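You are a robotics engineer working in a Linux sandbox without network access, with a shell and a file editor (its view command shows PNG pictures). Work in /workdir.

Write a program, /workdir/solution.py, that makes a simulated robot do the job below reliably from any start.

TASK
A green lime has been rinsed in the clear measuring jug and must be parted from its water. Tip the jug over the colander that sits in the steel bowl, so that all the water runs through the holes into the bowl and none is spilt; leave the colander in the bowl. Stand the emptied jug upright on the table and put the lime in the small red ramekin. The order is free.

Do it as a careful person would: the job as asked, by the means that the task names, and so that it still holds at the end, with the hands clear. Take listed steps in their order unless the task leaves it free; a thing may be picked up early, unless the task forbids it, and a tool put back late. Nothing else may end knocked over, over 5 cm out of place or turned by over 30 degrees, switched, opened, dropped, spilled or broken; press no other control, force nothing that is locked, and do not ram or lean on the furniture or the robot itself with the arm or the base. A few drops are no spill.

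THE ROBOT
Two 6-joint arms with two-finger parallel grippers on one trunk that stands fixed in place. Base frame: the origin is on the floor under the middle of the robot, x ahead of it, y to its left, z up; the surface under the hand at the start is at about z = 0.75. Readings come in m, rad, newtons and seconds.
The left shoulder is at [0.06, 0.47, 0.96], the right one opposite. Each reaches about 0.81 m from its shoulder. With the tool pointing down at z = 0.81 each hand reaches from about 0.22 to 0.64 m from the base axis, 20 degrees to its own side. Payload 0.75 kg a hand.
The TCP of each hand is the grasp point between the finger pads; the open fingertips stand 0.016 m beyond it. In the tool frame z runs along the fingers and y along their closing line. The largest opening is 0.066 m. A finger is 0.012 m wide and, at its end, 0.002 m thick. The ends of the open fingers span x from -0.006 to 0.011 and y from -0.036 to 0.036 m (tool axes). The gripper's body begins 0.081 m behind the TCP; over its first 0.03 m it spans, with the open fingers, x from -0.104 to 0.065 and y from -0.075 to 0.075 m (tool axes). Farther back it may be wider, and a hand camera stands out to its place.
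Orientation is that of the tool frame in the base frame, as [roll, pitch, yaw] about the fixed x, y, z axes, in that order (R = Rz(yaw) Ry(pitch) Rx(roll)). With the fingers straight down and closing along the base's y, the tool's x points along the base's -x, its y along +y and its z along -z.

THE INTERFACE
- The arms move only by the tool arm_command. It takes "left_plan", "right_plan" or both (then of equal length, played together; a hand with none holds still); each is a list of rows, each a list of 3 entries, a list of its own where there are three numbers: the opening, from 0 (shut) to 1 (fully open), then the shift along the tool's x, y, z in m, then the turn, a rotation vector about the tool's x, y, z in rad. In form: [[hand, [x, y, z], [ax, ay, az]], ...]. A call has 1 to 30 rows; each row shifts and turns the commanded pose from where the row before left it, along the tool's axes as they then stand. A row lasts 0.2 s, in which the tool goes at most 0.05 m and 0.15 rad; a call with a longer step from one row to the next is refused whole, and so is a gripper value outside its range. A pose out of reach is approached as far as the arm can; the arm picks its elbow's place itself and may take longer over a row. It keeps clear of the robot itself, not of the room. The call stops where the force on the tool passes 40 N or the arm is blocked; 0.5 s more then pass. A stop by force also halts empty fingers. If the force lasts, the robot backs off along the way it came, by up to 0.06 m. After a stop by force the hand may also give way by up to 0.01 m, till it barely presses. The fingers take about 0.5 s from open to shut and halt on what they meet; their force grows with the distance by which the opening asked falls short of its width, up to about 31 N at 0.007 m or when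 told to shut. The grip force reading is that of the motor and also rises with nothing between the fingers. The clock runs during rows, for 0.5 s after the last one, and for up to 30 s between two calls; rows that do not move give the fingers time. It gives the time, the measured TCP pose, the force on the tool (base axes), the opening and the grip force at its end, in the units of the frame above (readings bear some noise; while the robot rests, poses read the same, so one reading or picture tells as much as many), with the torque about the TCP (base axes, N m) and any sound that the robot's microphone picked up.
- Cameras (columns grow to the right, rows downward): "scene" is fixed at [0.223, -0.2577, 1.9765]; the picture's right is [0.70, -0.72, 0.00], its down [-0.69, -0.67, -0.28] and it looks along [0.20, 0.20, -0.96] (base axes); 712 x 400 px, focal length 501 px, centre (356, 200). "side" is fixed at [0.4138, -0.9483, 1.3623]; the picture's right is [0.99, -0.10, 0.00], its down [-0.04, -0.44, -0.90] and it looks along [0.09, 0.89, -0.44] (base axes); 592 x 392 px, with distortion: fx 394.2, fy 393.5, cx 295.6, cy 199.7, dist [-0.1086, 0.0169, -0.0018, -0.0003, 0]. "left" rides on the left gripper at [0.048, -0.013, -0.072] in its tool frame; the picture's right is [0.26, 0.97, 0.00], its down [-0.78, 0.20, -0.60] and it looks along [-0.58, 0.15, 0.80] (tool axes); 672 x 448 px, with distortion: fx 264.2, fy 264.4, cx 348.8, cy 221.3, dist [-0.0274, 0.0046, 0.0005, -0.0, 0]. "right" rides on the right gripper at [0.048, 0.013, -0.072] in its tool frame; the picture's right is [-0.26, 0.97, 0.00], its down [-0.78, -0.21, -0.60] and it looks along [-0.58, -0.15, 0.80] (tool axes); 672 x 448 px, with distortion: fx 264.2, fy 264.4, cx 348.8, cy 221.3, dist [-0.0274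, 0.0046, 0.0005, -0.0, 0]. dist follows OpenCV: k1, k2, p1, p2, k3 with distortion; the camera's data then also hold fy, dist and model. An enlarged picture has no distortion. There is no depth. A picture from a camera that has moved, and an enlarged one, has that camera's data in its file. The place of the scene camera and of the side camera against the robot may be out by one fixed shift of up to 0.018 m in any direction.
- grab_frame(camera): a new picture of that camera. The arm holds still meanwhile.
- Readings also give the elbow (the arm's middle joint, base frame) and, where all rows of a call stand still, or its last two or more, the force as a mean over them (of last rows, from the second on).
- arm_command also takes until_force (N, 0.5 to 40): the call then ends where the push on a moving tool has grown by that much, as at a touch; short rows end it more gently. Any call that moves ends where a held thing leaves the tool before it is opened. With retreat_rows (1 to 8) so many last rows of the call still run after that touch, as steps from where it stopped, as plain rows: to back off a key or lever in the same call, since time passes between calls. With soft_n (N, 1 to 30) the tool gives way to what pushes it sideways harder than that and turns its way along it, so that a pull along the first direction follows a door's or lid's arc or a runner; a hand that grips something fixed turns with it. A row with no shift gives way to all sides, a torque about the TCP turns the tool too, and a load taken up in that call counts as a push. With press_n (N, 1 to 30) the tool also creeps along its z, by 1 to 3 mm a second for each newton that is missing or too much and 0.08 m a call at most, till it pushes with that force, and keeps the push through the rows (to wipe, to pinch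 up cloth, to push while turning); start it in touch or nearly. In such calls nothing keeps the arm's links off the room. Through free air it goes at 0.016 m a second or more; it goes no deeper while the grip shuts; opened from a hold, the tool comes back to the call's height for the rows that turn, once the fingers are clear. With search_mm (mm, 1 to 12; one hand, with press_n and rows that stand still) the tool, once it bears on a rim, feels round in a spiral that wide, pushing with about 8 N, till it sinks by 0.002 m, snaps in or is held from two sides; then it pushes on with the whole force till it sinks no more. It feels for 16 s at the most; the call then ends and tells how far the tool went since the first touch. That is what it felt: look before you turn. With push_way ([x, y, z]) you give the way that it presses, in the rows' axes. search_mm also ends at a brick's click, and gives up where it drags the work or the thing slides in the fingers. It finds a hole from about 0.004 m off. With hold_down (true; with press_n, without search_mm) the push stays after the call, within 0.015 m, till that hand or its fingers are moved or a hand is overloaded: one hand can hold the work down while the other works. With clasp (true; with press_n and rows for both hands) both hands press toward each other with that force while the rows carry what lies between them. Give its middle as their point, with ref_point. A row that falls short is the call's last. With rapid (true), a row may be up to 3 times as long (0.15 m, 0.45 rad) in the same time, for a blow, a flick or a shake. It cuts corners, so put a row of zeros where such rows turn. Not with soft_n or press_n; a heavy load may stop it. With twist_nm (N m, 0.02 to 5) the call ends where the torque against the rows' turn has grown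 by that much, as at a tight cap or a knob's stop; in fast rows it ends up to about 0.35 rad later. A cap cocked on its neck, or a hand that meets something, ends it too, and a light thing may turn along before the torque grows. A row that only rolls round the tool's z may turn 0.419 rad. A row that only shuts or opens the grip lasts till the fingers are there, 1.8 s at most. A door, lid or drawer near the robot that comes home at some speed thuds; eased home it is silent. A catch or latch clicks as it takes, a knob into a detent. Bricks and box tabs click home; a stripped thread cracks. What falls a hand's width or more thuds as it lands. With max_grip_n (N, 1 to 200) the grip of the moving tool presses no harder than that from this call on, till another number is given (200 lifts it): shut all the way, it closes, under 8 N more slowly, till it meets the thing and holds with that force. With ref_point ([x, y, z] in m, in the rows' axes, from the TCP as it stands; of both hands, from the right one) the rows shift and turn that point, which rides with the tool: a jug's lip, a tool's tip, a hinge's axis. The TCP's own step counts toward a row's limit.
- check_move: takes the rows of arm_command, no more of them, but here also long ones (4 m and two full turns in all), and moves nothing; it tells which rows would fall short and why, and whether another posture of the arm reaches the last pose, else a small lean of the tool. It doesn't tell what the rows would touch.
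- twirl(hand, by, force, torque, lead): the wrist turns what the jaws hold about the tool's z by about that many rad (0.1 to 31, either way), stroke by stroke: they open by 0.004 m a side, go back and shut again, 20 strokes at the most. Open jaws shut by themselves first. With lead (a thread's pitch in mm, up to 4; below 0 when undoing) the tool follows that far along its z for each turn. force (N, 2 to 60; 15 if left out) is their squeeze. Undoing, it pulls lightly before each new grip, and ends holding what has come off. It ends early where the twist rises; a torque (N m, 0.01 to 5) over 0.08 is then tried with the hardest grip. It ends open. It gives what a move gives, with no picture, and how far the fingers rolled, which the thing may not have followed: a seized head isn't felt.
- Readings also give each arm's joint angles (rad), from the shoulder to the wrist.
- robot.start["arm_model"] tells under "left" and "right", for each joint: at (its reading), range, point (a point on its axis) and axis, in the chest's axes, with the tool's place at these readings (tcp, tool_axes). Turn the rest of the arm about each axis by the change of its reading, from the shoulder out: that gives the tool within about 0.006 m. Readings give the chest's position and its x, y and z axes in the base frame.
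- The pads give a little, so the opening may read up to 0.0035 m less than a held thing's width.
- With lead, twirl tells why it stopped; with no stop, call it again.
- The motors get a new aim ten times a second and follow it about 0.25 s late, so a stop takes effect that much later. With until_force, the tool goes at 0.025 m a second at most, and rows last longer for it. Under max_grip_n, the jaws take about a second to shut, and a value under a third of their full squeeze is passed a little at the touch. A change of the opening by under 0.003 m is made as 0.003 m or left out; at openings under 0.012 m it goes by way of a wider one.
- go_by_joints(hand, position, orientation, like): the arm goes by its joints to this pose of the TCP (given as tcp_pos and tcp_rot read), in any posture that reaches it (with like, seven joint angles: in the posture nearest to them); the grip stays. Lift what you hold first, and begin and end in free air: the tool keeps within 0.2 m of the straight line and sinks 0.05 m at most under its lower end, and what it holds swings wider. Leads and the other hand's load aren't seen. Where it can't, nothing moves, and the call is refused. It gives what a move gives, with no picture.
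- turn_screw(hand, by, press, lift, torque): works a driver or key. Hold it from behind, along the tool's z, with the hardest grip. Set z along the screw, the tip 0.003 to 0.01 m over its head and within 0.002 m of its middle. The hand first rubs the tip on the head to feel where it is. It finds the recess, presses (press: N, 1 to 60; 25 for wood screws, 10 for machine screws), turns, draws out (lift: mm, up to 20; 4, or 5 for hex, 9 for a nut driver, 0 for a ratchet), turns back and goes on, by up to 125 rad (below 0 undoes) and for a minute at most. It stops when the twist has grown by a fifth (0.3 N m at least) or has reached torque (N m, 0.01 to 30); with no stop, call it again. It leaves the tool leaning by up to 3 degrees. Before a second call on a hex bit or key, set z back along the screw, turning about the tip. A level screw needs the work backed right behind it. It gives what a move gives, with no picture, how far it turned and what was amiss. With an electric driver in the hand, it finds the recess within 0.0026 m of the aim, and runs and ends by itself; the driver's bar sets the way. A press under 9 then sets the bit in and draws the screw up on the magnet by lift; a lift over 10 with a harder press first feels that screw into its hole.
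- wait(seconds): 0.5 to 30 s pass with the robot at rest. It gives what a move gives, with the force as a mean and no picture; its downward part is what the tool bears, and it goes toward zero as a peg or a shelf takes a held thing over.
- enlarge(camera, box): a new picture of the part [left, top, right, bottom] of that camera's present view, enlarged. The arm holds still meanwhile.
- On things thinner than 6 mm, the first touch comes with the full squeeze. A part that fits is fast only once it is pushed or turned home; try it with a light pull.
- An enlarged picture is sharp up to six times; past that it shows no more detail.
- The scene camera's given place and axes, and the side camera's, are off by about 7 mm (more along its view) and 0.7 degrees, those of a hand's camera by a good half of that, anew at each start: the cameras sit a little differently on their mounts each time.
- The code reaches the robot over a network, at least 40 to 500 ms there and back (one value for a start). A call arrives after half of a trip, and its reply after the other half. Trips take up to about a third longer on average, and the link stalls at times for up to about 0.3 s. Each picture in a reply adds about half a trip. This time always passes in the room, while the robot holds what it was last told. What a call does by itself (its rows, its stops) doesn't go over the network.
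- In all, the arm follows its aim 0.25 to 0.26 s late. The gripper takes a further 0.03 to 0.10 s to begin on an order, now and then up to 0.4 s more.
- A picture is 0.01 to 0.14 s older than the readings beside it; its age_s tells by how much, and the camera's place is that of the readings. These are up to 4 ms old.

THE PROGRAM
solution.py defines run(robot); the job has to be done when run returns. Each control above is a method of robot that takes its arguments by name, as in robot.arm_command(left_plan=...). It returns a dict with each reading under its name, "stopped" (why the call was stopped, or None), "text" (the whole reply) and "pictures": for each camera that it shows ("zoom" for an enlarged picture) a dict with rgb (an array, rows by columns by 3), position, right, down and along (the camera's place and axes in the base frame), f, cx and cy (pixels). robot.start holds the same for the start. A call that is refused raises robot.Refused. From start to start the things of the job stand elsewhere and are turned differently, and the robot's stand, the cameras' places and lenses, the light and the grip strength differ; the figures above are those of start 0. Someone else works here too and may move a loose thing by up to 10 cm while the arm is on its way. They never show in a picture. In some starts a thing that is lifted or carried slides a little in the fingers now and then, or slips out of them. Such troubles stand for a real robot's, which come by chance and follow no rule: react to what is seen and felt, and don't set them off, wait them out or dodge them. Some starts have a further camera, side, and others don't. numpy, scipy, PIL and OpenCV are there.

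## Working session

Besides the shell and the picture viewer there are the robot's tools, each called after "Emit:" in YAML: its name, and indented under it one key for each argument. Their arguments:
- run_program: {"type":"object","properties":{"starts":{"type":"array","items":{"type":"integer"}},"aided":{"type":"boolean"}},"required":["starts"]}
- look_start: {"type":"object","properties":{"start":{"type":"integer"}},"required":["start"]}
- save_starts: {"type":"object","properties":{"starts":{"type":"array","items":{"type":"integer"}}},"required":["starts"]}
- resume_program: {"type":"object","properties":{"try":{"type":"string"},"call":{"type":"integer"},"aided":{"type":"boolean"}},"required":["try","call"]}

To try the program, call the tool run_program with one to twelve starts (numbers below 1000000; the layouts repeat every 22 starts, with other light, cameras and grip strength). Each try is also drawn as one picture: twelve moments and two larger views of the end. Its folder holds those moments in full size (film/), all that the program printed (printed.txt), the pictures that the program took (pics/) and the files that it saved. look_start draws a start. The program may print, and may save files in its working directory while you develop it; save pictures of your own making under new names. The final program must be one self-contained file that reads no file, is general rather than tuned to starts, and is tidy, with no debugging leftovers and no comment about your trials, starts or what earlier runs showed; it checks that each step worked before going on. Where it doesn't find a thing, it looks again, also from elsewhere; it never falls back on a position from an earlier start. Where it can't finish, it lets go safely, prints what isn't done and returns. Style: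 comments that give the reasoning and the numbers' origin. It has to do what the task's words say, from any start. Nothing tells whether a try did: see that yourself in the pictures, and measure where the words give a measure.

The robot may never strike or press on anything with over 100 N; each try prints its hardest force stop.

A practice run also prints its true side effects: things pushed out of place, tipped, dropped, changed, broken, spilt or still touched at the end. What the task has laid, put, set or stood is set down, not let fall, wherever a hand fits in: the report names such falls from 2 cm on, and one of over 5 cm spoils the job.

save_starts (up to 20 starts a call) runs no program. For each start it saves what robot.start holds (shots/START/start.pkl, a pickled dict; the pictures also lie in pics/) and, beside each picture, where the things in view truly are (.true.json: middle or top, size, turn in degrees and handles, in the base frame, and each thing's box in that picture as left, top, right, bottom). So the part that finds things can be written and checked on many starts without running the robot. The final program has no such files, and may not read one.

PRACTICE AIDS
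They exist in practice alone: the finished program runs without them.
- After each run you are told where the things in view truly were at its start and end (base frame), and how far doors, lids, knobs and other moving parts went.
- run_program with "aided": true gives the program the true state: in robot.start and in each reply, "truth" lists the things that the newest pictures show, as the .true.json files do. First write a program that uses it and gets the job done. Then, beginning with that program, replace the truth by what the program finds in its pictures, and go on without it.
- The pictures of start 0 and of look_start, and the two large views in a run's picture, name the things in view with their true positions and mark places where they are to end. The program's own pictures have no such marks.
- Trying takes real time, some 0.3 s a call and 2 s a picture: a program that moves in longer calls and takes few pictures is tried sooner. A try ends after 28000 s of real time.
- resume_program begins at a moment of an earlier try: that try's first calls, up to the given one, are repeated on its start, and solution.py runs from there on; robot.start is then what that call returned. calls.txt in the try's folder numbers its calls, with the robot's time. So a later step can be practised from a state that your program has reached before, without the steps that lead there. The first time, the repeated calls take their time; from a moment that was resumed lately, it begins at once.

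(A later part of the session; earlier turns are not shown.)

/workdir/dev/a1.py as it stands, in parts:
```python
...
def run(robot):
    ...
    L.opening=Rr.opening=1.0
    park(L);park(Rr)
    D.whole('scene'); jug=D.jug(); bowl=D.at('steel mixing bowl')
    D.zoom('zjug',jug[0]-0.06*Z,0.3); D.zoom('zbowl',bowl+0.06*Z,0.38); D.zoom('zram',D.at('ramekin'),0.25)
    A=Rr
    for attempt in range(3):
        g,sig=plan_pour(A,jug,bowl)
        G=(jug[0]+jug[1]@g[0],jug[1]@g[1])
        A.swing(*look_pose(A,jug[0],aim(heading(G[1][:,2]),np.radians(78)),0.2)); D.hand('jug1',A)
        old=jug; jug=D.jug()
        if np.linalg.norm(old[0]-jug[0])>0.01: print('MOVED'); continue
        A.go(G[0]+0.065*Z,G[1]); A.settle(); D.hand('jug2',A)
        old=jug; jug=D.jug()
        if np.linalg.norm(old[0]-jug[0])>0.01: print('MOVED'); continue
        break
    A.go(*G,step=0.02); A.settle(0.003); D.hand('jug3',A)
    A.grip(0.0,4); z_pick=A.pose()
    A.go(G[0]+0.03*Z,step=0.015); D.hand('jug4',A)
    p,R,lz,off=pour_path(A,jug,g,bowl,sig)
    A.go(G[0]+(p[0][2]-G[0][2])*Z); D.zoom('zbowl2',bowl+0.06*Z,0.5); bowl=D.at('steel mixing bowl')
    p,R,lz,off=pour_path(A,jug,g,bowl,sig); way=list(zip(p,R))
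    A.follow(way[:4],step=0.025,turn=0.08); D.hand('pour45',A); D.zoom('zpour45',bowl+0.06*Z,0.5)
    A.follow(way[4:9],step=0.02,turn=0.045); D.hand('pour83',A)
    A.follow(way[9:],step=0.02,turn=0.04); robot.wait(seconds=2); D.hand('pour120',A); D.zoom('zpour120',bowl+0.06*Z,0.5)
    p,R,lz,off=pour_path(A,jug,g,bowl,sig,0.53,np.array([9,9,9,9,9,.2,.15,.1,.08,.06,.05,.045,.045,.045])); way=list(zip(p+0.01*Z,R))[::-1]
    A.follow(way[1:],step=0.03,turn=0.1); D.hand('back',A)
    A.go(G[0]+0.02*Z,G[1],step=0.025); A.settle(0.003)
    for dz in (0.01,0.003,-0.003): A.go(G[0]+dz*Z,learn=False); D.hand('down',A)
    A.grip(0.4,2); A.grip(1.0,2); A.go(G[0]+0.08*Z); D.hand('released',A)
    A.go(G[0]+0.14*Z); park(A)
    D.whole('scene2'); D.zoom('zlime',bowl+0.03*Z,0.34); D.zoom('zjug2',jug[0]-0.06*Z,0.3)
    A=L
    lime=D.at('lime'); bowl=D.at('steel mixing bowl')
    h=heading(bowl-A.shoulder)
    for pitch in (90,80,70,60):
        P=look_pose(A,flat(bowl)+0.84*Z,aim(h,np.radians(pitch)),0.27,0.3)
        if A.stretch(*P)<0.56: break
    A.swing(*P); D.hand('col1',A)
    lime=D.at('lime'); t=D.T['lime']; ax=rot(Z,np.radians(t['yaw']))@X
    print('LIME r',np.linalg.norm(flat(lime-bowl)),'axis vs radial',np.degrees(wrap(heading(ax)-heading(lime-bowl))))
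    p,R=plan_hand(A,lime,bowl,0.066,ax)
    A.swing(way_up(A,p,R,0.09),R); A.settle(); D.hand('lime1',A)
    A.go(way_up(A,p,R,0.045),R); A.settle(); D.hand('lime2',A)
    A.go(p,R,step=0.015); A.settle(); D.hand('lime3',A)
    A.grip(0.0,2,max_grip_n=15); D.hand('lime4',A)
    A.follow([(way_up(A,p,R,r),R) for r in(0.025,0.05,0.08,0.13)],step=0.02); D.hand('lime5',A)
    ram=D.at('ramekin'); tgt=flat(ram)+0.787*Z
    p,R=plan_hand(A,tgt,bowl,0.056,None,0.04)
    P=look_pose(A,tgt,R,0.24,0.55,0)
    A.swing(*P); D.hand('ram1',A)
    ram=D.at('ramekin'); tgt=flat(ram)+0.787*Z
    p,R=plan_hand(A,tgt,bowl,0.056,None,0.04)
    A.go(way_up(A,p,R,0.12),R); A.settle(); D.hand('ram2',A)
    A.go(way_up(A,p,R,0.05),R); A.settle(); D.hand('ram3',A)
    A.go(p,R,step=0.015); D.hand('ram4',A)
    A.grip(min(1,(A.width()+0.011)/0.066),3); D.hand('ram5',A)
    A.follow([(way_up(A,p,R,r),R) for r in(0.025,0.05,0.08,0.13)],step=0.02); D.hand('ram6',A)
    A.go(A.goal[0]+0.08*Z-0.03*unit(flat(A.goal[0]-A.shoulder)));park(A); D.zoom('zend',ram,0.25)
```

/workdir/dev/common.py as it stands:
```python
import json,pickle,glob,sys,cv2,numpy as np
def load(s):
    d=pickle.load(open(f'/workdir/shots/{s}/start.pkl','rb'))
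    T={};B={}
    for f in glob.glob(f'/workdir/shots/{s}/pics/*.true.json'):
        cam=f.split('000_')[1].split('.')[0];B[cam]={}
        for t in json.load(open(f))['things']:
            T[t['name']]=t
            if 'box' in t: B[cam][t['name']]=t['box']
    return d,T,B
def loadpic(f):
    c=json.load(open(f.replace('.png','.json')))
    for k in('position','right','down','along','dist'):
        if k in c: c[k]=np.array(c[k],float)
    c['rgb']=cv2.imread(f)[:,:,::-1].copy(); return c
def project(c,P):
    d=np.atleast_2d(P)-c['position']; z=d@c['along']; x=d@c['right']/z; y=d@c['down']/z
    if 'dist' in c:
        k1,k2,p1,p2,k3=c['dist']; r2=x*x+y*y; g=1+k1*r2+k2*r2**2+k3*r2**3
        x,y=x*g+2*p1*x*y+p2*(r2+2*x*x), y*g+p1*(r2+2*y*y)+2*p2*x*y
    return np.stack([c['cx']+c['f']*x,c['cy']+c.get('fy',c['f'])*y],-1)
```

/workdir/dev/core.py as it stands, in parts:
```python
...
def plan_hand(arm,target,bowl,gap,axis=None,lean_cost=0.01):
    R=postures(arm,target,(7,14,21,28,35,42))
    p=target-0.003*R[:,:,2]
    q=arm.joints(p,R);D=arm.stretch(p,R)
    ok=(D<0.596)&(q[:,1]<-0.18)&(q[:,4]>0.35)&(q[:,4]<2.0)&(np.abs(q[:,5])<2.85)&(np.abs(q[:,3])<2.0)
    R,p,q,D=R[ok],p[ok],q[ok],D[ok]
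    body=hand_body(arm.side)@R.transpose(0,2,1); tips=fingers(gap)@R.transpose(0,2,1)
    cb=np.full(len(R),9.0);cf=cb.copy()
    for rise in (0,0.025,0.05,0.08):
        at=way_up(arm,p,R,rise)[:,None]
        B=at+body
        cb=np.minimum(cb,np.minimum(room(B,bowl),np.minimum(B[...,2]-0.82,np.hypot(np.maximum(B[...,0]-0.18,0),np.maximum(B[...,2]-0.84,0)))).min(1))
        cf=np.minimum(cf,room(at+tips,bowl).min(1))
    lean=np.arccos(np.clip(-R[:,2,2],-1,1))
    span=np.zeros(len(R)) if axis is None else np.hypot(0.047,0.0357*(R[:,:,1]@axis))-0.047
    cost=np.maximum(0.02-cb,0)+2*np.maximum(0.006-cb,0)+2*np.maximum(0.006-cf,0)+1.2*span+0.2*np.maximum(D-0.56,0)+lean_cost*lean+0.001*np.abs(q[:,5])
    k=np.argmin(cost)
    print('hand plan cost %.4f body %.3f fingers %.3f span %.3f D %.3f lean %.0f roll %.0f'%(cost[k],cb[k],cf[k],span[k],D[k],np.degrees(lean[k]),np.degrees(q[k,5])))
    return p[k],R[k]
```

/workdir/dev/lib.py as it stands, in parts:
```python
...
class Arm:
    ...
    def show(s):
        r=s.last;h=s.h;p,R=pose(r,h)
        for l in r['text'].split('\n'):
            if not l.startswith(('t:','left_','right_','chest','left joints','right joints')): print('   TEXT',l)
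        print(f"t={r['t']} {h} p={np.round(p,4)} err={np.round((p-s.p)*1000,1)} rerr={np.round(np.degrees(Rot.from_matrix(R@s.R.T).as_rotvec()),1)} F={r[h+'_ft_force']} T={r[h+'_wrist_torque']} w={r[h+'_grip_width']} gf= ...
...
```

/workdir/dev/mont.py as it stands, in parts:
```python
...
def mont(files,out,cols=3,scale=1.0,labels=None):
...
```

View /workdir/runs/007_start0/film.png

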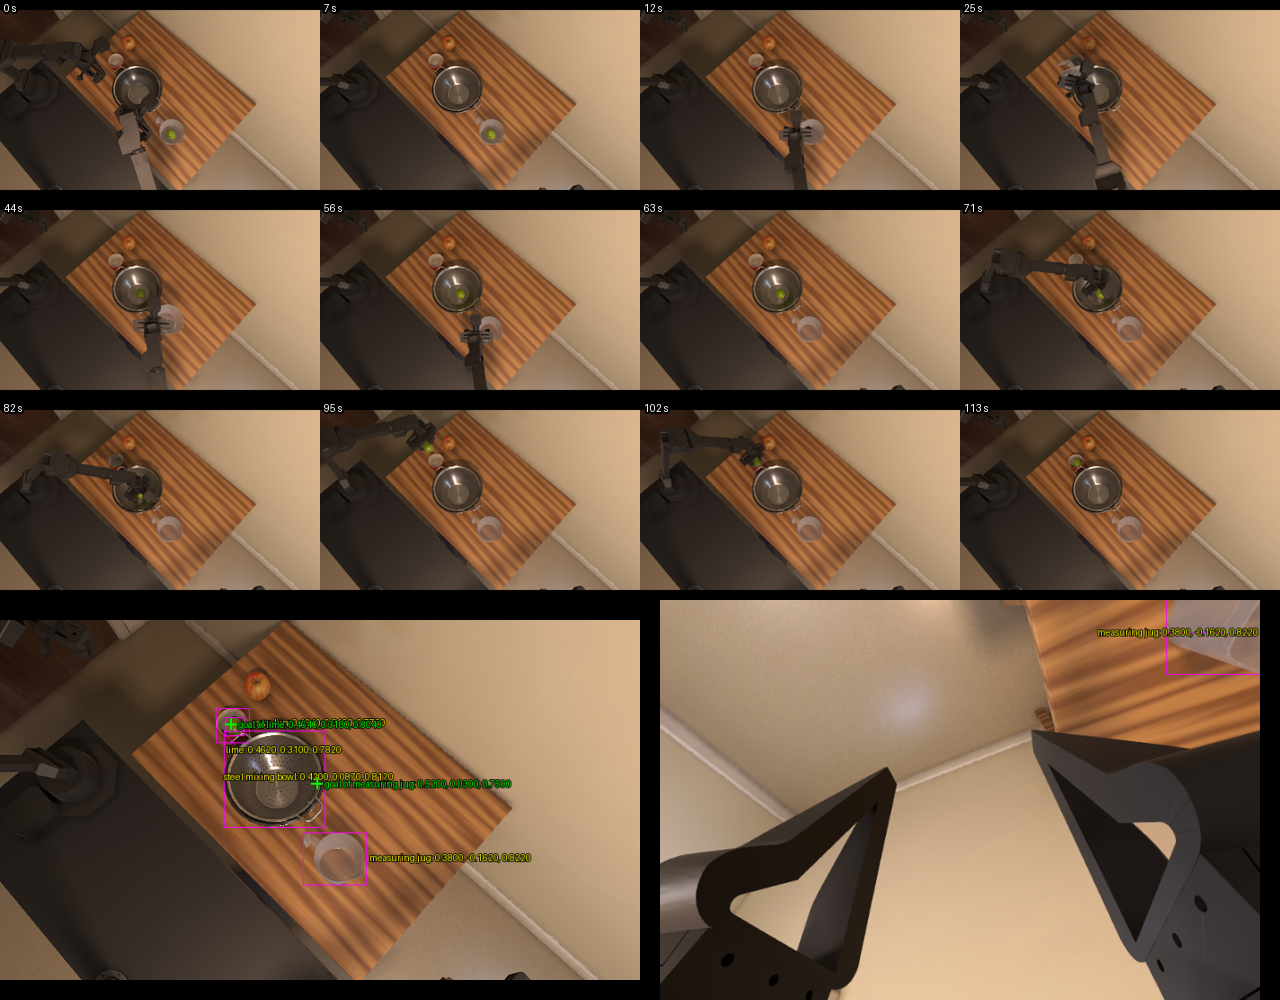

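```bash
cd /workdir/dev; cat >> common.py <<'E'
def dpics(run,tag=None):
    out=[]
    for f in sorted(glob.glob(f'/workdir/runs/{run}*/d_*.pkl')):
        t=f.split('/')[-1][5:-4]
        if tag is None or t in ([tag] if isinstance(tag,str) else tag):
            d=pickle.load(open(f,'rb')); d['rgb']=cv2.imdecode(d['png'],1)[:,:,::-1].copy(); d['tag']=t; d['run']=f.split('/')[-2]; d['file']=f; out.append(d)
    return out
E
cat > show.py <<'E'
import sys; from common import *; from mont import mont
# show.py runs tags cols scale
P=[d for r in sys.argv[1].split(',') for d in dpics(r,sys.argv[2].split(','))]
mont([d['rgb'][:,:,::-1] for d in P],'/workdir/dev/m1.png',int(sys.argv[3]),float(sys.argv[4]),[d['run']+' '+d['tag'] for d in P])
E
python3 show.py 007 zjug,zbowl,zram,jug1,jug2,jug3,jug4,pour45,pour83,pour120,zpour120,released,zlime,col1,lime1,lime2,lime3,lime5,ram1,ram2 4 0.7
```

```text
(no output)
```

View /workdir/dev/m1.png

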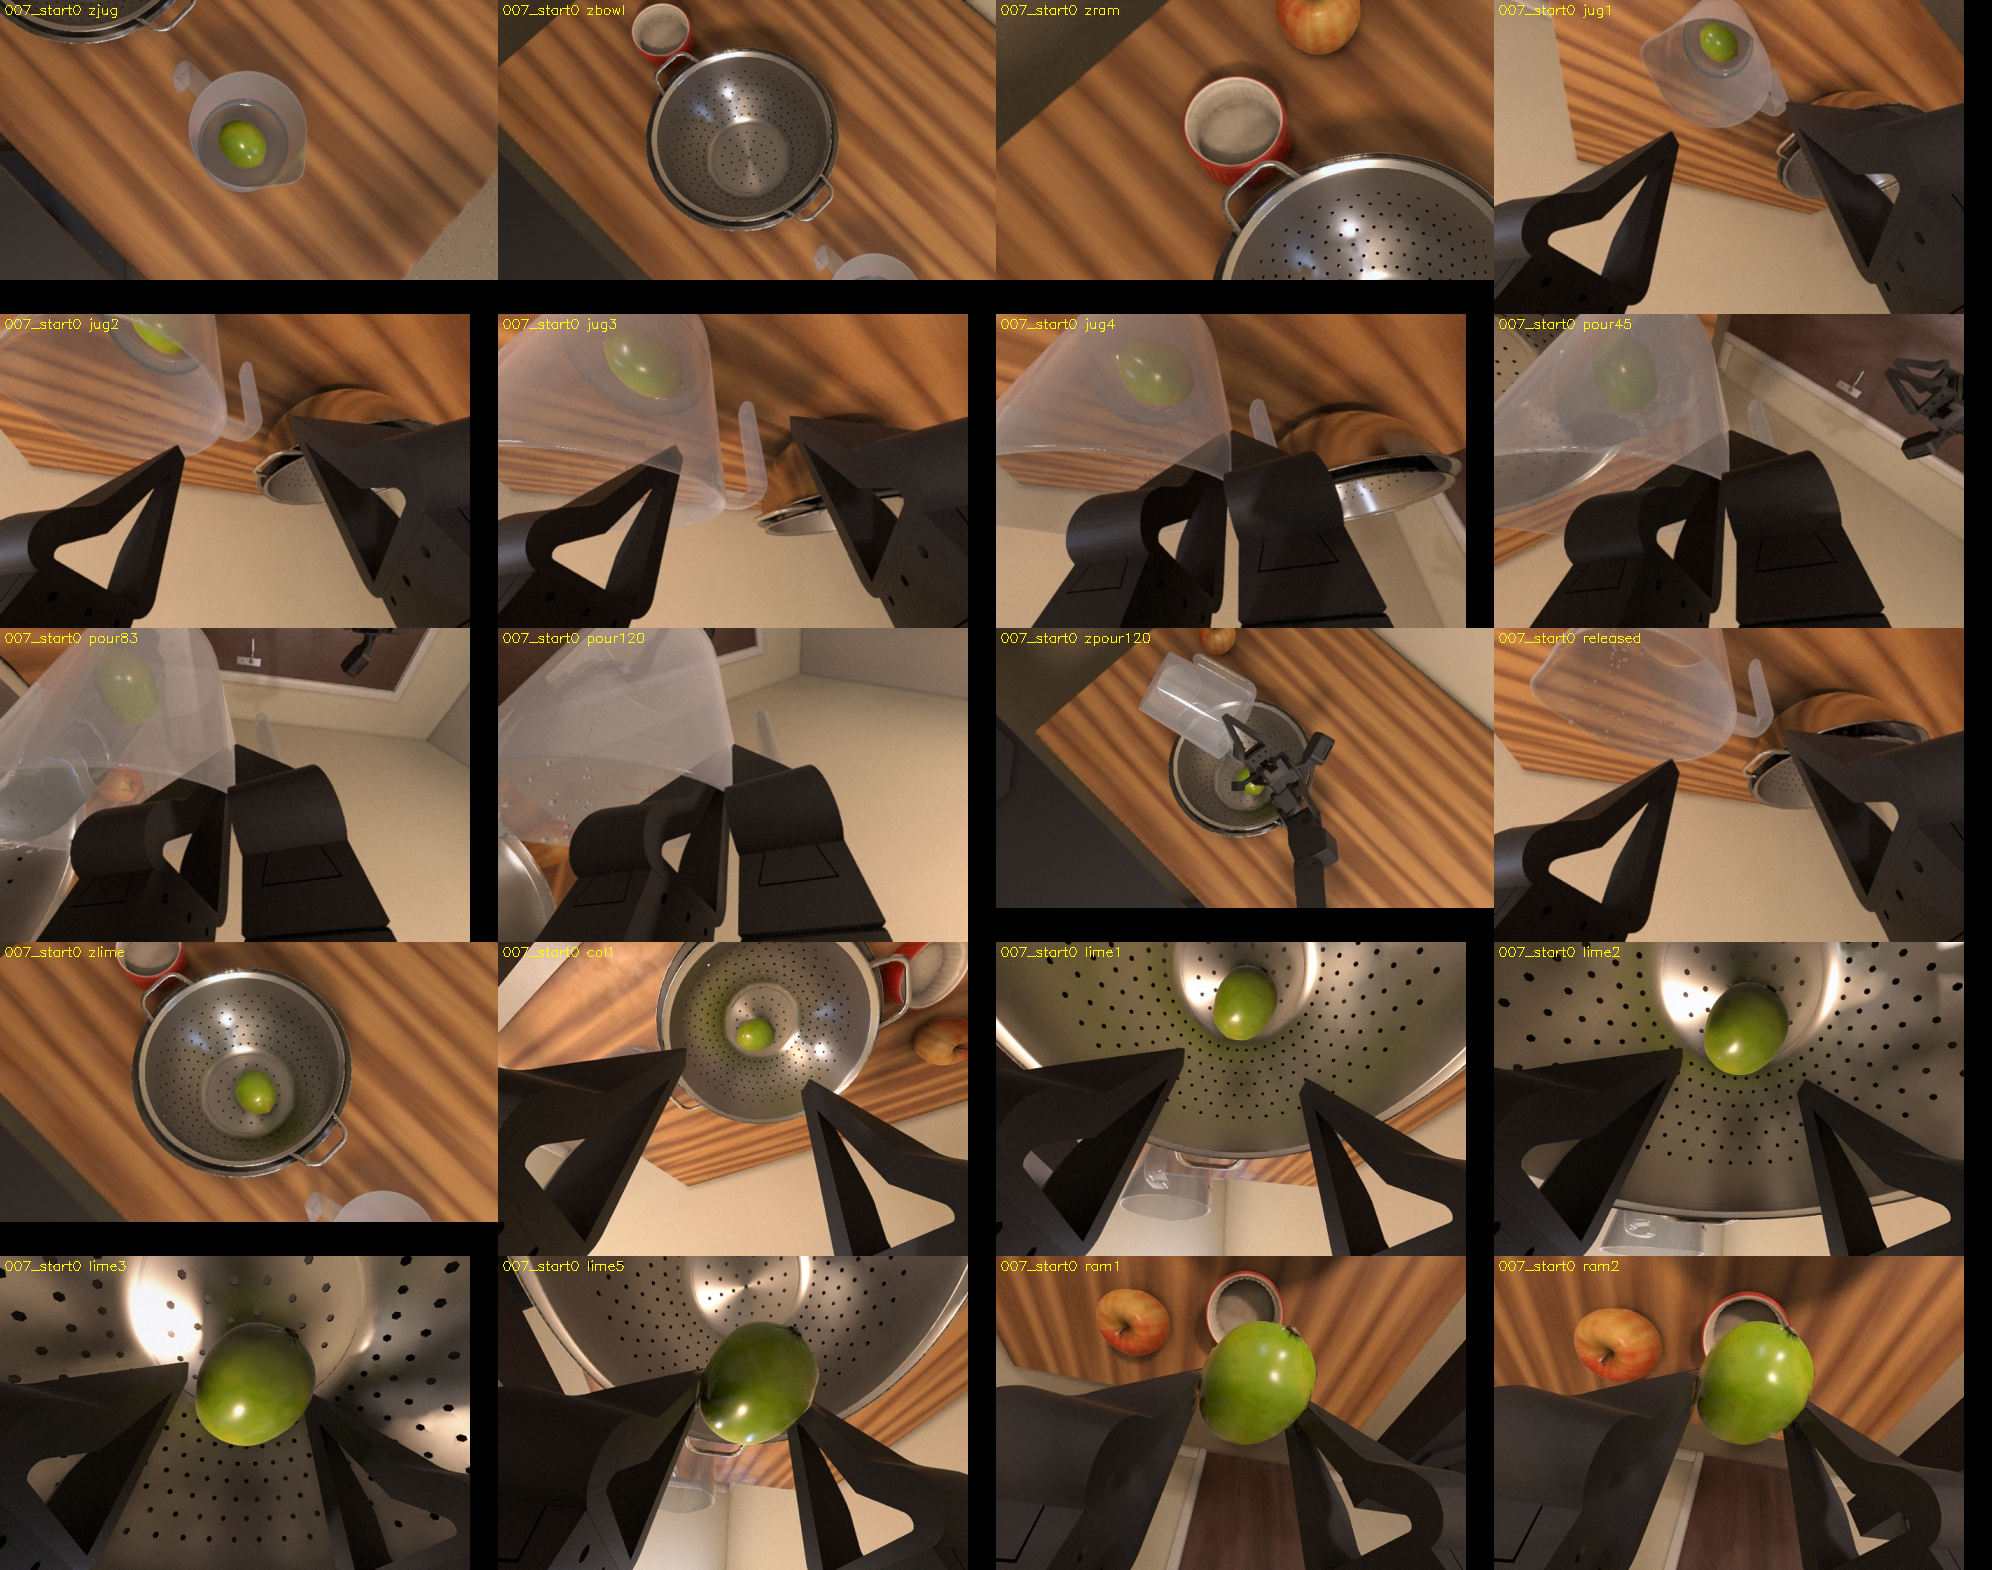

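```bash
cd /workdir/dev; cat > devhead.py <<'E'
import builtins as _b
def print(*a,**k):
    with open('log.txt','a') as f: _b.print(*a,file=f)
E
sed -i "s/np.radians(78)),0.2))/np.radians(80)),0.21,0.3))/; s/aim(h,np.radians(pitch)),0.27,0.3)/aim(h,np.radians(pitch)),0.28,0.2)/; s/; D.hand('down',A)//; s/; D.hand('pour83',A)//; s/; D.hand('lime4',A)//; s/; D.hand('ram5',A)//; s/look_pose(A,tgt,R,0.24,0.55,0)/look_pose(A,tgt,R,0.24,0.4,0.5)/" a1.py; cat devhead.py core.py a1.py > ../solution.py
```

```text
(no output)
```

Emit:
run_program:
  starts: [1,2,3,4,5,6,7,8,9,10,11]
  aided: true

```text
start 1: the program ran to its end; ended at 139 s after 76 calls; force stops 0; side effects: none; picture: runs/008_start1/film.png
truly, at the start (base frame, m): measuring jug middle [0.38, -0.183, 0.822], turned 90.0 degrees; steel mixing bowl middle [0.42, 0.082, 0.812], turned 90.0 degrees; side table top top [0.52, 0.03, 0.75], turned 90.0 degrees; lime middle [0.38, -0.198, 0.777], turned 90.0 degrees; ramekin middle [0.245, 0.368, 0.773], turned 94.0 degrees; colander middle [0.42, 0.082, 0.824], turned 90.0 degrees
truly, at the end (base frame, m): measuring jug middle [0.384, -0.181, 0.822], turned 90.0 degrees; steel mixing bowl middle [0.42, 0.082, 0.812], turned 90.0 degrees; side table top top [0.52, 0.03, 0.75], turned 90.0 degrees; lime middle [0.237, 0.373, 0.781], turned 148.0 degrees; ramekin middle [0.242, 0.368, 0.773], turned 94.0 degrees

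start 2: the program ran to its end; ended at 113 s after 81 calls; force stops 0; side effects: none; picture: runs/008_start2/film.png
truly, at the start (base frame, m): measuring jug middle [0.384, -0.235, 0.822], turned 90.0 degrees; steel mixing bowl middle [0.424, 0.03, 0.812], turned 90.0 degrees; side table top top [0.47, 0.03, 0.75], turned 90.0 degrees; lime middle [0.384, -0.25, 0.777], turned 90.0 degrees; ramekin middle [0.324, 0.422, 0.773], turned 104.0 degrees; colander middle [0.424, 0.03, 0.824], turned 90.0 degrees
truly, at the end (base frame, m): measuring jug middle [0.38, -0.233, 0.822], turned 91.0 degrees; steel mixing bowl middle [0.424, 0.03, 0.812], turned 90.0 degrees; side table top top [0.47, 0.03, 0.75], turned 90.0 degrees; lime middle [0.32, 0.423, 0.779], turned -174.0 degrees; ramekin middle [0.322, 0.422, 0.773], turned 105.0 degrees

start 3: the program ran to its end; ended at 106 s after 77 calls; force stops 0; side effects: ramekin was pushed out of place; lime is still touched; ramekin is still touched; picture: runs/008_start3/film.png
truly, at the start (base frame, m): measuring jug middle [0.38, -0.327, 0.822], turned 90.0 degrees; steel mixing bowl middle [0.42, -0.062, 0.812], turned 90.0 degrees; side table top top [0.52, 0.03, 0.75], turned 90.0 degrees; lime middle [0.38, -0.342, 0.777], turned 90.0 degrees; ramekin middle [0.345, 0.181, 0.773], turned -146.0 degrees; colander middle [0.42, -0.062, 0.824], turned 90.0 degrees
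truly, at the end (base frame, m): measuring jug middle [0.383, -0.334, 0.822], turned 83.0 degrees; steel mixing bowl middle [0.42, -0.062, 0.812], turned 90.0 degrees; side table top top [0.52, 0.03, 0.75], turned 90.0 degrees; lime middle [0.291, 0.523, 1.116], turned 132.0 degrees; ramekin middle [0.285, 0.52, 1.107], turned -101.0 degrees

start 4: the program ran to its end; ended at 142 s after 89 calls; force stops 13, the hardest at 40 N; side effects: none; picture: runs/008_start4/film.png
truly, at the start (base frame, m): measuring jug middle [0.38, -0.189, 0.822], turned 90.0 degrees; steel mixing bowl middle [0.42, 0.076, 0.812], turned 90.0 degrees; side table top top [0.52, -0.02, 0.75], turned 90.0 degrees; lime middle [0.38, -0.204, 0.777], turned 90.0 degrees; ramekin middle [0.428, 0.294, 0.773], turned 171.0 degrees; colander middle [0.42, 0.076, 0.824], turned 90.0 degrees
truly, at the end (base frame, m): measuring jug middle [0.371, -0.188, 0.822], turned 102.0 degrees; steel mixing bowl middle [0.42, 0.076, 0.812], turned 90.0 degrees; side table top top [0.52, -0.02, 0.75], turned 90.0 degrees; lime middle [0.425, 0.302, 0.779], turned 112.0 degrees; ramekin middle [0.425, 0.294, 0.773], turned 172.0 degrees

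start 5: the program ran to its end; ended at 142 s after 78 calls; force stops 0; side effects: ramekin was pushed out of place; ramekin is still touched; picture: runs/008_start5/film.png
truly, at the start (base frame, m): measuring jug middle [0.467, -0.235, 0.822], turned 90.0 degrees; steel mixing bowl middle [0.507, 0.03, 0.812], turned 90.0 degrees; side table top top [0.47, 0.03, 0.75], turned 90.0 degrees; lime middle [0.467, -0.25, 0.777], turned 90.0 degrees; ramekin middle [0.473, 0.385, 0.773], turned 25.0 degrees; colander middle [0.507, 0.03, 0.824], turned 90.0 degrees
truly, at the end (base frame, m): measuring jug middle [0.465, -0.23, 0.822], turned 89.0 degrees; steel mixing bowl middle [0.508, 0.031, 0.812], turned 91.0 degrees; side table top top [0.47, 0.03, 0.75], turned 90.0 degrees; lime middle [0.285, 0.522, 1.112], turned -116.0 degrees; ramekin middle [0.293, 0.52, 1.104], turned 47.0 degrees

start 6: the program ran to its end; ended at 133 s after 73 calls; force stops 1, the hardest at 40 N; side effects: none; picture: runs/008_start6/film.png
truly, at the start (base frame, m): measuring jug middle [0.482, -0.185, 0.822], turned 90.0 degrees; steel mixing bowl middle [0.522, 0.08, 0.812], turned 90.0 degrees; side table top top [0.47, 0.08, 0.75], turned 90.0 degrees; lime middle [0.482, -0.2, 0.777], turned 90.0 degrees; ramekin middle [0.47, 0.429, 0.773], turned -99.0 degrees; colander middle [0.522, 0.08, 0.824], turned 90.0 degrees
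truly, at the end (base frame, m): measuring jug middle [0.476, -0.178, 0.822], turned 90.0 degrees; steel mixing bowl middle [0.522, 0.08, 0.812], turned 90.0 degrees; side table top top [0.47, 0.08, 0.75], turned 90.0 degrees; lime middle [0.468, 0.423, 0.779], turned -2.0 degrees; ramekin middle [0.468, 0.426, 0.773], turned -97.0 degrees

start 7: the program ran to its end; ended at 105 s after 75 calls; force stops 2, the hardest at 40 N; side effects: none; picture: runs/008_start7/film.png
truly, at the start (base frame, m): measuring jug middle [0.38, -0.11, 0.822], turned 90.0 degrees; steel mixing bowl middle [0.42, 0.155, 0.812], turned 90.0 degrees; side table top top [0.52, 0.03, 0.75], turned 90.0 degrees; lime middle [0.38, -0.125, 0.777], turned 90.0 degrees; ramekin middle [0.481, 0.408, 0.773], turned -165.0 degrees; colander middle [0.42, 0.155, 0.824], turned 90.0 degrees
truly, at the end (base frame, m): measuring jug middle [0.381, -0.094, 0.822], turned 95.0 degrees; steel mixing bowl middle [0.42, 0.156, 0.812], turned 90.0 degrees; side table top top [0.52, 0.03, 0.75], turned 90.0 degrees; lime middle [0.484, 0.412, 0.782], turned 155.0 degrees; ramekin middle [0.48, 0.407, 0.773], turned -164.0 degrees

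start 8: the program ran to its end; ended at 109 s after 72 calls; force stops 0; side effects: none; picture: runs/008_start8/film.png
truly, at the start (base frame, m): measuring jug middle [0.43, -0.252, 0.822], turned 90.0 degrees; steel mixing bowl middle [0.47, 0.013, 0.812], turned 90.0 degrees; lime middle [0.43, -0.267, 0.777], turned 90.0 degrees; ramekin middle [0.315, 0.249, 0.773], turned -92.0 degrees; colander middle [0.47, 0.013, 0.824], turned 90.0 degrees
truly, at the end (base frame, m): measuring jug middle [0.435, -0.247, 0.822], turned 81.0 degrees; steel mixing bowl middle [0.47, 0.013, 0.812], turned 90.0 degrees; side table top top [0.57, 0.08, 0.75], turned 90.0 degrees; lime middle [0.309, 0.254, 0.782], turned -38.0 degrees; ramekin middle [0.315, 0.253, 0.773], turned -93.0 degrees

start 9: the program ran to its end; ended at 118 s after 75 calls; force stops 1, the hardest at 40 N; side effects: ramekin was pushed out of place; ramekin is still touched; picture: runs/008_start9/film.png
truly, at the start (base frame, m): measuring jug middle [0.38, -0.116, 0.822], turned 90.0 degrees; steel mixing bowl middle [0.42, 0.149, 0.812], turned 90.0 degrees; side table top top [0.52, 0.03, 0.75], turned 90.0 degrees; lime middle [0.38, -0.131, 0.777], turned 90.0 degrees; ramekin middle [0.437, 0.379, 0.773], turned 24.0 degrees; colander middle [0.42, 0.149, 0.824], turned 90.0 degrees
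truly, at the end (base frame, m): measuring jug middle [0.375, -0.109, 0.822], turned 85.0 degrees; steel mixing bowl middle [0.42, 0.149, 0.812], turned 90.0 degrees; side table top top [0.52, 0.03, 0.75], turned 90.0 degrees; lime middle [0.289, 0.525, 1.112], turned 41.0 degrees; ramekin middle [0.287, 0.522, 1.102], turned -70.0 degrees

start 10: the program ran to its end; ended at 121 s after 77 calls; force stops 0; side effects: ramekin was pushed out of place; lime is still touched; ramekin is still touched; picture: runs/008_start10/film.png
truly, at the start (base frame, m): measuring jug middle [0.431, -0.285, 0.822], turned 90.0 degrees; steel mixing bowl middle [0.471, -0.02, 0.812], turned 90.0 degrees; side table top top [0.67, -0.02, 0.75], turned 90.0 degrees; lime middle [0.431, -0.3, 0.777], turned 90.0 degrees; ramekin middle [0.491, 0.294, 0.773], turned -54.0 degrees; colander middle [0.471, -0.02, 0.824], turned 90.0 degrees
truly, at the end (base frame, m): measuring jug middle [0.431, -0.28, 0.822], turned 91.0 degrees; steel mixing bowl middle [0.471, -0.02, 0.812], turned 90.0 degrees; side table top top [0.67, -0.02, 0.75], turned 90.0 degrees; lime middle [0.288, 0.522, 1.114], turned 47.0 degrees; ramekin middle [0.291, 0.522, 1.105], turned -19.0 degrees

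start 11: the program ran to its end; ended at 149 s after 85 calls; force stops 0; side effects: none; picture: runs/008_start11/film.png
truly, at the start (base frame, m): measuring jug middle [0.541, -0.185, 0.822], turned 90.0 degrees; steel mixing bowl middle [0.581, 0.08, 0.812], turned 90.0 degrees; side table top top [0.52, 0.08, 0.75], turned 90.0 degrees; lime middle [0.541, -0.2, 0.777], turned 90.0 degrees; ramekin middle [0.606, 0.326, 0.773], turned 147.0 degrees
truly, at the end (base frame, m): measuring jug middle [0.55, -0.184, 0.822], turned 95.0 degrees; steel mixing bowl middle [0.583, 0.086, 0.812], turned 89.0 degrees; side table top top [0.52, 0.08, 0.75], turned 90.0 degrees; lime middle [0.598, 0.329, 0.78], turned -51.0 degrees; ramekin middle [0.606, 0.326, 0.773], turned 147.0 degrees
```

```bash
cd /workdir/runs; for s in 1 2 3 4 5 6 7 8 9 10 11; do echo "== $s"; grep -E "pour plan|LIME r|hand plan|^grip 0.[0,6-9]|MOVED|heard" 008_start$s/log.txt | cut -c1-110 | tr '\n' ';' | sed 's/np.float64//g; s/hand plan cost//g'; echo; grep -E "PIC ram[46]" 008_start$s/log.txt | sed "s/'measuri[^)]*), //; s/, 'colande.*//"; done; grep -B1 -A1 TEXT 008_start4/log.txt | cut -c1-170 | head -50
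```

```text
== 1
pour plan 0.012224396332250517 (40, 65, 125, (0.5700000000000001));grip 0.0 0.004 30.0 None;LIME r 0.0210237960416286 axis vs radial -77.27368900609373; 0.0082 body 0.018 fingers 0.004 span 0.000 D 0.527 lean 7 roll 35;grip 0.0 0.0437 13.9 None; 0.0000 body 0.020 fingers 0.024 span 0.000 D 0.213 lean 0 roll -0; 0.0000 body 0.020 fingers 0.024 span 0.000 D 0.213 lean 0 roll -0;grip 0.8287878787878787 0.052 0.0 None;
PIC ram4 {'lime': ([0.24, 0.369, 0.783], 151.0, 10), 'ramekin': ([0.245, 0.368, 0.773], 94.0, 0)
PIC ram6 {'lime': ([0.237, 0.373, 0.781], 148.0, 0), 'ramekin': ([0.242, 0.368, 0.773], 94.0, 0)
== 2
pour plan 0.014685980307269494 (56, 65, 125, (0.57));grip 0.0 0.003 26.9 None;   TEXT heard: thud;LIME r 0.032756678708318415 axis vs radial 27.73626830562256; 0.0157 body 0.012 fingers 0.004 span 0.001 D 0.563 lean 7 roll -2;grip 0.0 0.0417 14.0 None; 0.0000 body 0.040 fingers 0.024 span 0.000 D 0.270 lean 0 roll -0; 0.0000 body 0.040 fingers 0.024 span 0.000 D 0.270 lean 0 roll -0;grip 0.7984848484848484 0.0517 0.0 None;
PIC ram4 {'lime': ([0.322, 0.422, 0.786], -174.0, 145), 'ramekin': ([0.324, 0.422, 0.773], 104.0, 0)
PIC ram6 {'lime': ([0.32, 0.423, 0.779], -174.0, 148), 'ramekin': ([0.322, 0.422, 0.773], 105.0, 0)
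== 3
pour plan 0.013099999999999987 (56, 65, 125, (0.5108000014919003));grip 0.0 0.0032 32.4 None;LIME r 0.0040000000000000036 axis vs radial 135.0; 0.0360 body 0.007 fingers 0.004 span 0.010 D 0.580 lean 21 roll 22;grip 0.0 0.0503 15.1 None; 0.0003 body 0.021 fingers 0.024 span 0.000 D 0.407 lean 0 roll -15; 0.0003 body 0.021 fingers 0.024 span 0.000 D 0.407 lean 0 roll -15;grip 0.9272727272727272 0.0551 0.1 None;
PIC ram4 {'lime': ([0.353, 0.182, 0.796], 87.0, 43), 'ramekin': ([0.345, 0.182, 0.774], -146.0, 1)
PIC ram6 {'lime': ([0.356, 0.185, 0.901], 88.0, 44), 'ramekin': ([0.349, 0.188, 0.892], -145.0, 1)
== 4
pour plan 0.012283636273761727 (40, 65, 125, (0.5700000000000001));grip 0.0 0.004 33.2 None;   TEXT heard: thud;LIME r 0.04002499219237901 axis vs radial 55.005383208083465; 0.0233 body 0.022 fingers -0.003 span 0.000 D 0.537 lean 14 roll 158;grip 0.0 0.0407 13.5 None; 0.0097 body 0.017 fingers 0.022 span 0.000 D 0.400 lean 7 roll -125; 0.0097 body 0.017 fingers 0.022 span 0.000 D 0.400 lean 7 roll -125;grip 0.7590909090909091 0.05 0.1 None;
PIC ram4 {'lime': ([0.424, 0.302, 0.788], 114.0, 142), 'ramekin': ([0.428, 0.294, 0.773], 171.0, 0)
PIC ram6 {'lime': ([0.425, 0.302, 0.779], 112.0, 148), 'ramekin': ([0.425, 0.294, 0.773], 172.0, 0)
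== 5
pour plan 0.012004542214721466 (48, 65, 125, (0.5700000000000001));grip 0.0 0.0044 19.8 None;   TEXT heard: thud;LIME r 0.041880783182743866 axis vs radial -95.31063082456085; 0.0441 body 0.010 fingers -0.001 span 0.009 D 0.589 lean 7 roll 161;grip 0.0 0.0496 12.9 None; 0.0000 body 0.040 fingers 0.024 span 0.000 D 0.423 lean 0 roll 0; 0.0000 body 0.040 fingers 0.024 span 0.000 D 0.423 lean 0 roll 0;grip 0.915151515151515 0.0534 0.1 None;
PIC ram4 {'lime': ([0.468, 0.388, 0.788], -136.0, 62), 'ramekin': ([0.473, 0.385, 0.773], 25.0, 0)
PIC ram6 {'lime': ([0.471, 0.39, 0.905], -139.0, 68), 'ramekin': ([0.477, 0.385, 0.897], 24.0, 1)
== 6
pour plan 0.013959609914527072 (56, 65, 125, (0.5700000000000001));grip 0.0 0.0031 32.9 None;   TEXT heard: thud;LIME r 0.024698178070456954 axis vs radial -123.37062226934316; 0.0192 body 0.018 fingers 0.003 span 0.001 D 0.596 lean 7 roll 74;grip 0.0 0.0447 14.8 None; 0.0000 body 0.040 fingers 0.024 span 0.000 D 0.413 lean 0 roll -0; 0.0000 body 0.040 fingers 0.024 span 0.000 D 0.413 lean 0 roll -0;grip 0.8439393939393939 0.0515 0.1 None;
PIC ram4 {'lime': ([0.469, 0.427, 0.786], 0.0, 132), 'ramekin': ([0.47, 0.429, 0.773], -98.0, 0)
PIC ram6 {'lime': ([0.468, 0.423, 0.779], -2.0, 129), 'ramekin': ([0.468, 0.426, 0.773], -97.0, 0)
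== 7
pour plan 0.014358460765483536 (56, 65, 125, (0.5700000000000001));grip 0.0 0.0035 25.5 None;   TEXT heard: thud;LIME r 0.045607017003965536 axis vs radial 147.8749836510982; 0.0178 body 0.022 fingers 0.001 span 0.002 D 0.484 lean 21 roll -96;grip 0.0 0.0429 13.4 None; 0.0000 body 0.031 fingers 0.024 span 0.000 D 0.427 lean 0 roll -0; 0.0000 body 0.031 fingers 0.024 span 0.000 D 0.427 lean 0 roll -0;grip 0.812121212121212 0.0534 0.0 None;
PIC ram4 {'lime': ([0.482, 0.405, 0.789], 151.0, 41), 'ramekin': ([0.481, 0.408, 0.773], -165.0, 0)
PIC ram6 {'lime': ([0.484, 0.412, 0.782], 155.0, 23), 'ramekin': ([0.48, 0.407, 0.773], -164.0, 0)
== 8
pour plan 0.012299999999999997 (48, 65, 110, (0.57));grip 0.0 0.0045 33.1 None;LIME r 0.036715119501371615 axis vs radial 171.3577535427912; 0.0247 body 0.012 fingers 0.003 span 0.000 D 0.595 lean 14 roll -99;grip 0.0 0.0443 12.8 None; 0.0000 body 0.026 fingers 0.024 span 0.000 D 0.339 lean 0 roll 0; 0.0000 body 0.026 fingers 0.024 span 0.000 D 0.339 lean 0 roll 0;grip 0.8045454545454545 0.0531 0.2 None;
PIC ram4 {'lime': ([0.31, 0.255, 0.791], -38.0, 33), 'ramekin': ([0.315, 0.249, 0.773], -92.0, 0)
PIC ram6 {'lime': ([0.309, 0.254, 0.782], -38.0, 40), 'ramekin': ([0.315, 0.253, 0.773], -93.0, 0)
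== 9
pour plan 0.01372403340890269 (56, 65, 125, (0.5700000000000001));grip 0.0 0.0034 21.2 None;   TEXT heard: thud;LIME r 0.03889730067755345 axis vs radial 54.03086025984296; 0.0153 body 0.019 fingers 0.002 span 0.003 D 0.485 lean 14 roll 12;grip 0.0 0.0484 12.7 None; 0.0022 body 0.020 fingers 0.024 span 0.000 D 0.389 lean 0 roll -120; 0.0022 body 0.020 fingers 0.024 span 0.000 D 0.389 lean 0 roll -120;grip 0.8999999999999999 0.0536 0.0 None;
PIC ram4 {'lime': ([0.436, 0.376, 0.788], 135.0, 48), 'ramekin': ([0.437, 0.379, 0.773], 25.0, 0)
PIC ram6 {'lime': ([0.436, 0.379, 0.907], 135.0, 51), 'ramekin': ([0.439, 0.378, 0.897], 24.0, 1)
== 10
pour plan 0.012299999999999995 (48, 65, 110, (0.5699999999999998));grip 0.0 0.004 33.2 None;   TEXT heard: thud;LIME r 0.014035668847618211 axis vs radial -2.0856167799748704; 0.0297 body 0.011 fingers 0.002 span 0.004 D 0.582 lean 21 roll -22;grip 0.0 0.049 13.5 None; 0.0000 body 0.040 fingers 0.024 span 0.000 D 0.466 lean 0 roll -0; 0.0000 body 0.040 fingers 0.024 span 0.000 D 0.466 lean 0 roll -0;grip 0.9090909090909091 0.0527 0.0 None;
PIC ram4 {'lime': ([0.487, 0.296, 0.789], 14.0, 120), 'ramekin': ([0.491, 0.294, 0.773], -54.0, 0)
PIC ram6 {'lime': ([0.496, 0.295, 0.905], 13.0, 123), 'ramekin': ([0.498, 0.293, 0.896], -53.0, 0)
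== 11
pour plan 0.06384716169835301 (56, 50, 110, (0.5802253586261956));grip 0.0 0.0048 25.3 None;LIME r 0.04188078318274387 axis vs radial -41.31063082456078; 0.0533 body 0.004 fingers -0.004 span 0.000 D 0.590 lean 35 roll -50;grip 0.0 0.0439 13.5 None; 0.0018 body 0.020 fingers 0.024 span 0.000 D 0.565 lean 0 roll 30; 0.0018 body 0.020 fingers 0.024 span 0.000 D 0.565 lean 0 roll 30;grip 0.8257575757575756 0.0522 0.2 None;
PIC ram4 {'lime': ([0.604, 0.326, 0.79], -51.0, 104), 'ramekin': ([0.606, 0.326, 0.773], 147.0, 0)
PIC ram6 {'lime': ([0.598, 0.329, 0.78], -51.0, 111), 'ramekin': ([0.606, 0.326, 0.773], 147.0, 0)
t=31.1 r p=[0.4104 0.1439 1.027 ] e=[ 0.4 -2.1  5.3] [0.7 0.1 0.1] drift=[ 0. -2. 16.] D=0.541 s=[1. 1.] |F|=6 Fz=3.5 w=0.0034 q=[ 1.97  0.71 -0.81]
   TEXT heard: thud
t=36.1 r p=[0.4376 0.0719 1.0556] e=[ 1.7 -2.1 -0.6] [-0.  -0.2 -0.2] drift=[ 1. -4. 15.] D=0.518 s=[1. 1.] |F|=7 Fz=1.8 w=0.0034 q=[ 2.61  1.3  -1.02]
--
t=54.4 r p=[ 0.3454 -0.157   0.9014] e=[-2.  -3.3 -6.4] [-1.1  0.8 -0.1] drift=[ -3. -13. -22.] D=0.356 s=[1. 1.] |F|=30 Fz=29.6 w=0.0029 q=[-0.14  0.51  0.27]
   TEXT stopped in row 2 (right hand): the force on the tool passed its limit at 40 N (the readings are from after the stop); the commanded pose is now the measured one
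   TEXT stopped in row 2 (right hand): the force on the tool passed its limit at 40 N (the readings are from after the stop); the commanded pose is now the measured one
   TEXT stopped in row 2 (right hand): the force on the tool passed its limit at 40 N (the readings are from after the stop); the commanded pose is now the measured one
   TEXT stopped in row 2 (right hand): the force on the tool passed its limit at 40 N (the readings are from after the stop); the commanded pose is now the measured one
t=60.9 r p=[ 0.3471 -0.1559  0.9007] e=[ -3.7  -4.4 -15.7] [-1.4  1.6 -0.6] drift=[ -3. -13. -22.] D=0.353 s=[1. 1.] |F|=41 Fz=37.9 w=0.003 q=[-0.15  0.49  0.27]
   TEXT stopped in row 1 (right hand): the force on the tool passed its limit at 40 N (the readings are from after the stop); the commanded pose is now the measured one
   TEXT stopped in row 2 (right hand): the force on the tool passed its limit at 40 N (the readings are from after the stop); the commanded pose is now the measured one
   TEXT stopped in row 2 (right hand): the force on the tool passed its limit at 40 N (the readings are from after the stop); the commanded pose is now the measured one
   TEXT stopped in row 2 (right hand): the force on the tool passed its limit at 40 N (the readings are from after the stop); the commanded pose is now the measured one
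   TEXT stopped in row 2 (right hand): the force on the tool passed its limit at 40 N (the readings are from after the stop); the commanded pose is now the measured one
t=68.8 r p=[ 0.3483 -0.1565  0.8944] e=[ -4.9  -3.8 -16.4] [-1.1  1.8 -0.7] drift=[ -3. -13. -22.] D=0.351 s=[1. 1.] |F|=39 Fz=37.4 w=0.003 q=[-0.16  0.47  0.28]
   TEXT stopped in row 2 (right hand): the force on the tool passed its limit at 40 N (the readings are from after the stop); the commanded pose is now the measured one
   TEXT stopped in row 2 (right hand): the force on the tool passed its limit at 40 N (the readings are from after the stop); the commanded pose is now the measured one
   TEXT stopped in row 2 (right hand): the force on the tool passed its limit at 40 N (the readings are from after the stop); the commanded pose is now the measured one
   TEXT stopped in row 2 (right hand): the force on the tool passed its limit at 40 N (the readings are from after the stop); the commanded pose is now the measured one
t=75.5 r p=[ 0.3485 -0.1567  0.8864] e=[ -5.1  -3.6 -14.4] [-1.   1.8 -0.7] drift=[ -3. -13. -22.] D=0.349 s=[1. 1.] |F|=38 Fz=37.0 w=0.003 q=[-0.18  0.45  0.29]
```

```bash
cd /workdir/dev; python3 show.py 008_start3,008_start5,008_start9,008_start10 lime3,ram3,ram4,ram6 4 0.65
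```

```text
(no output)
```

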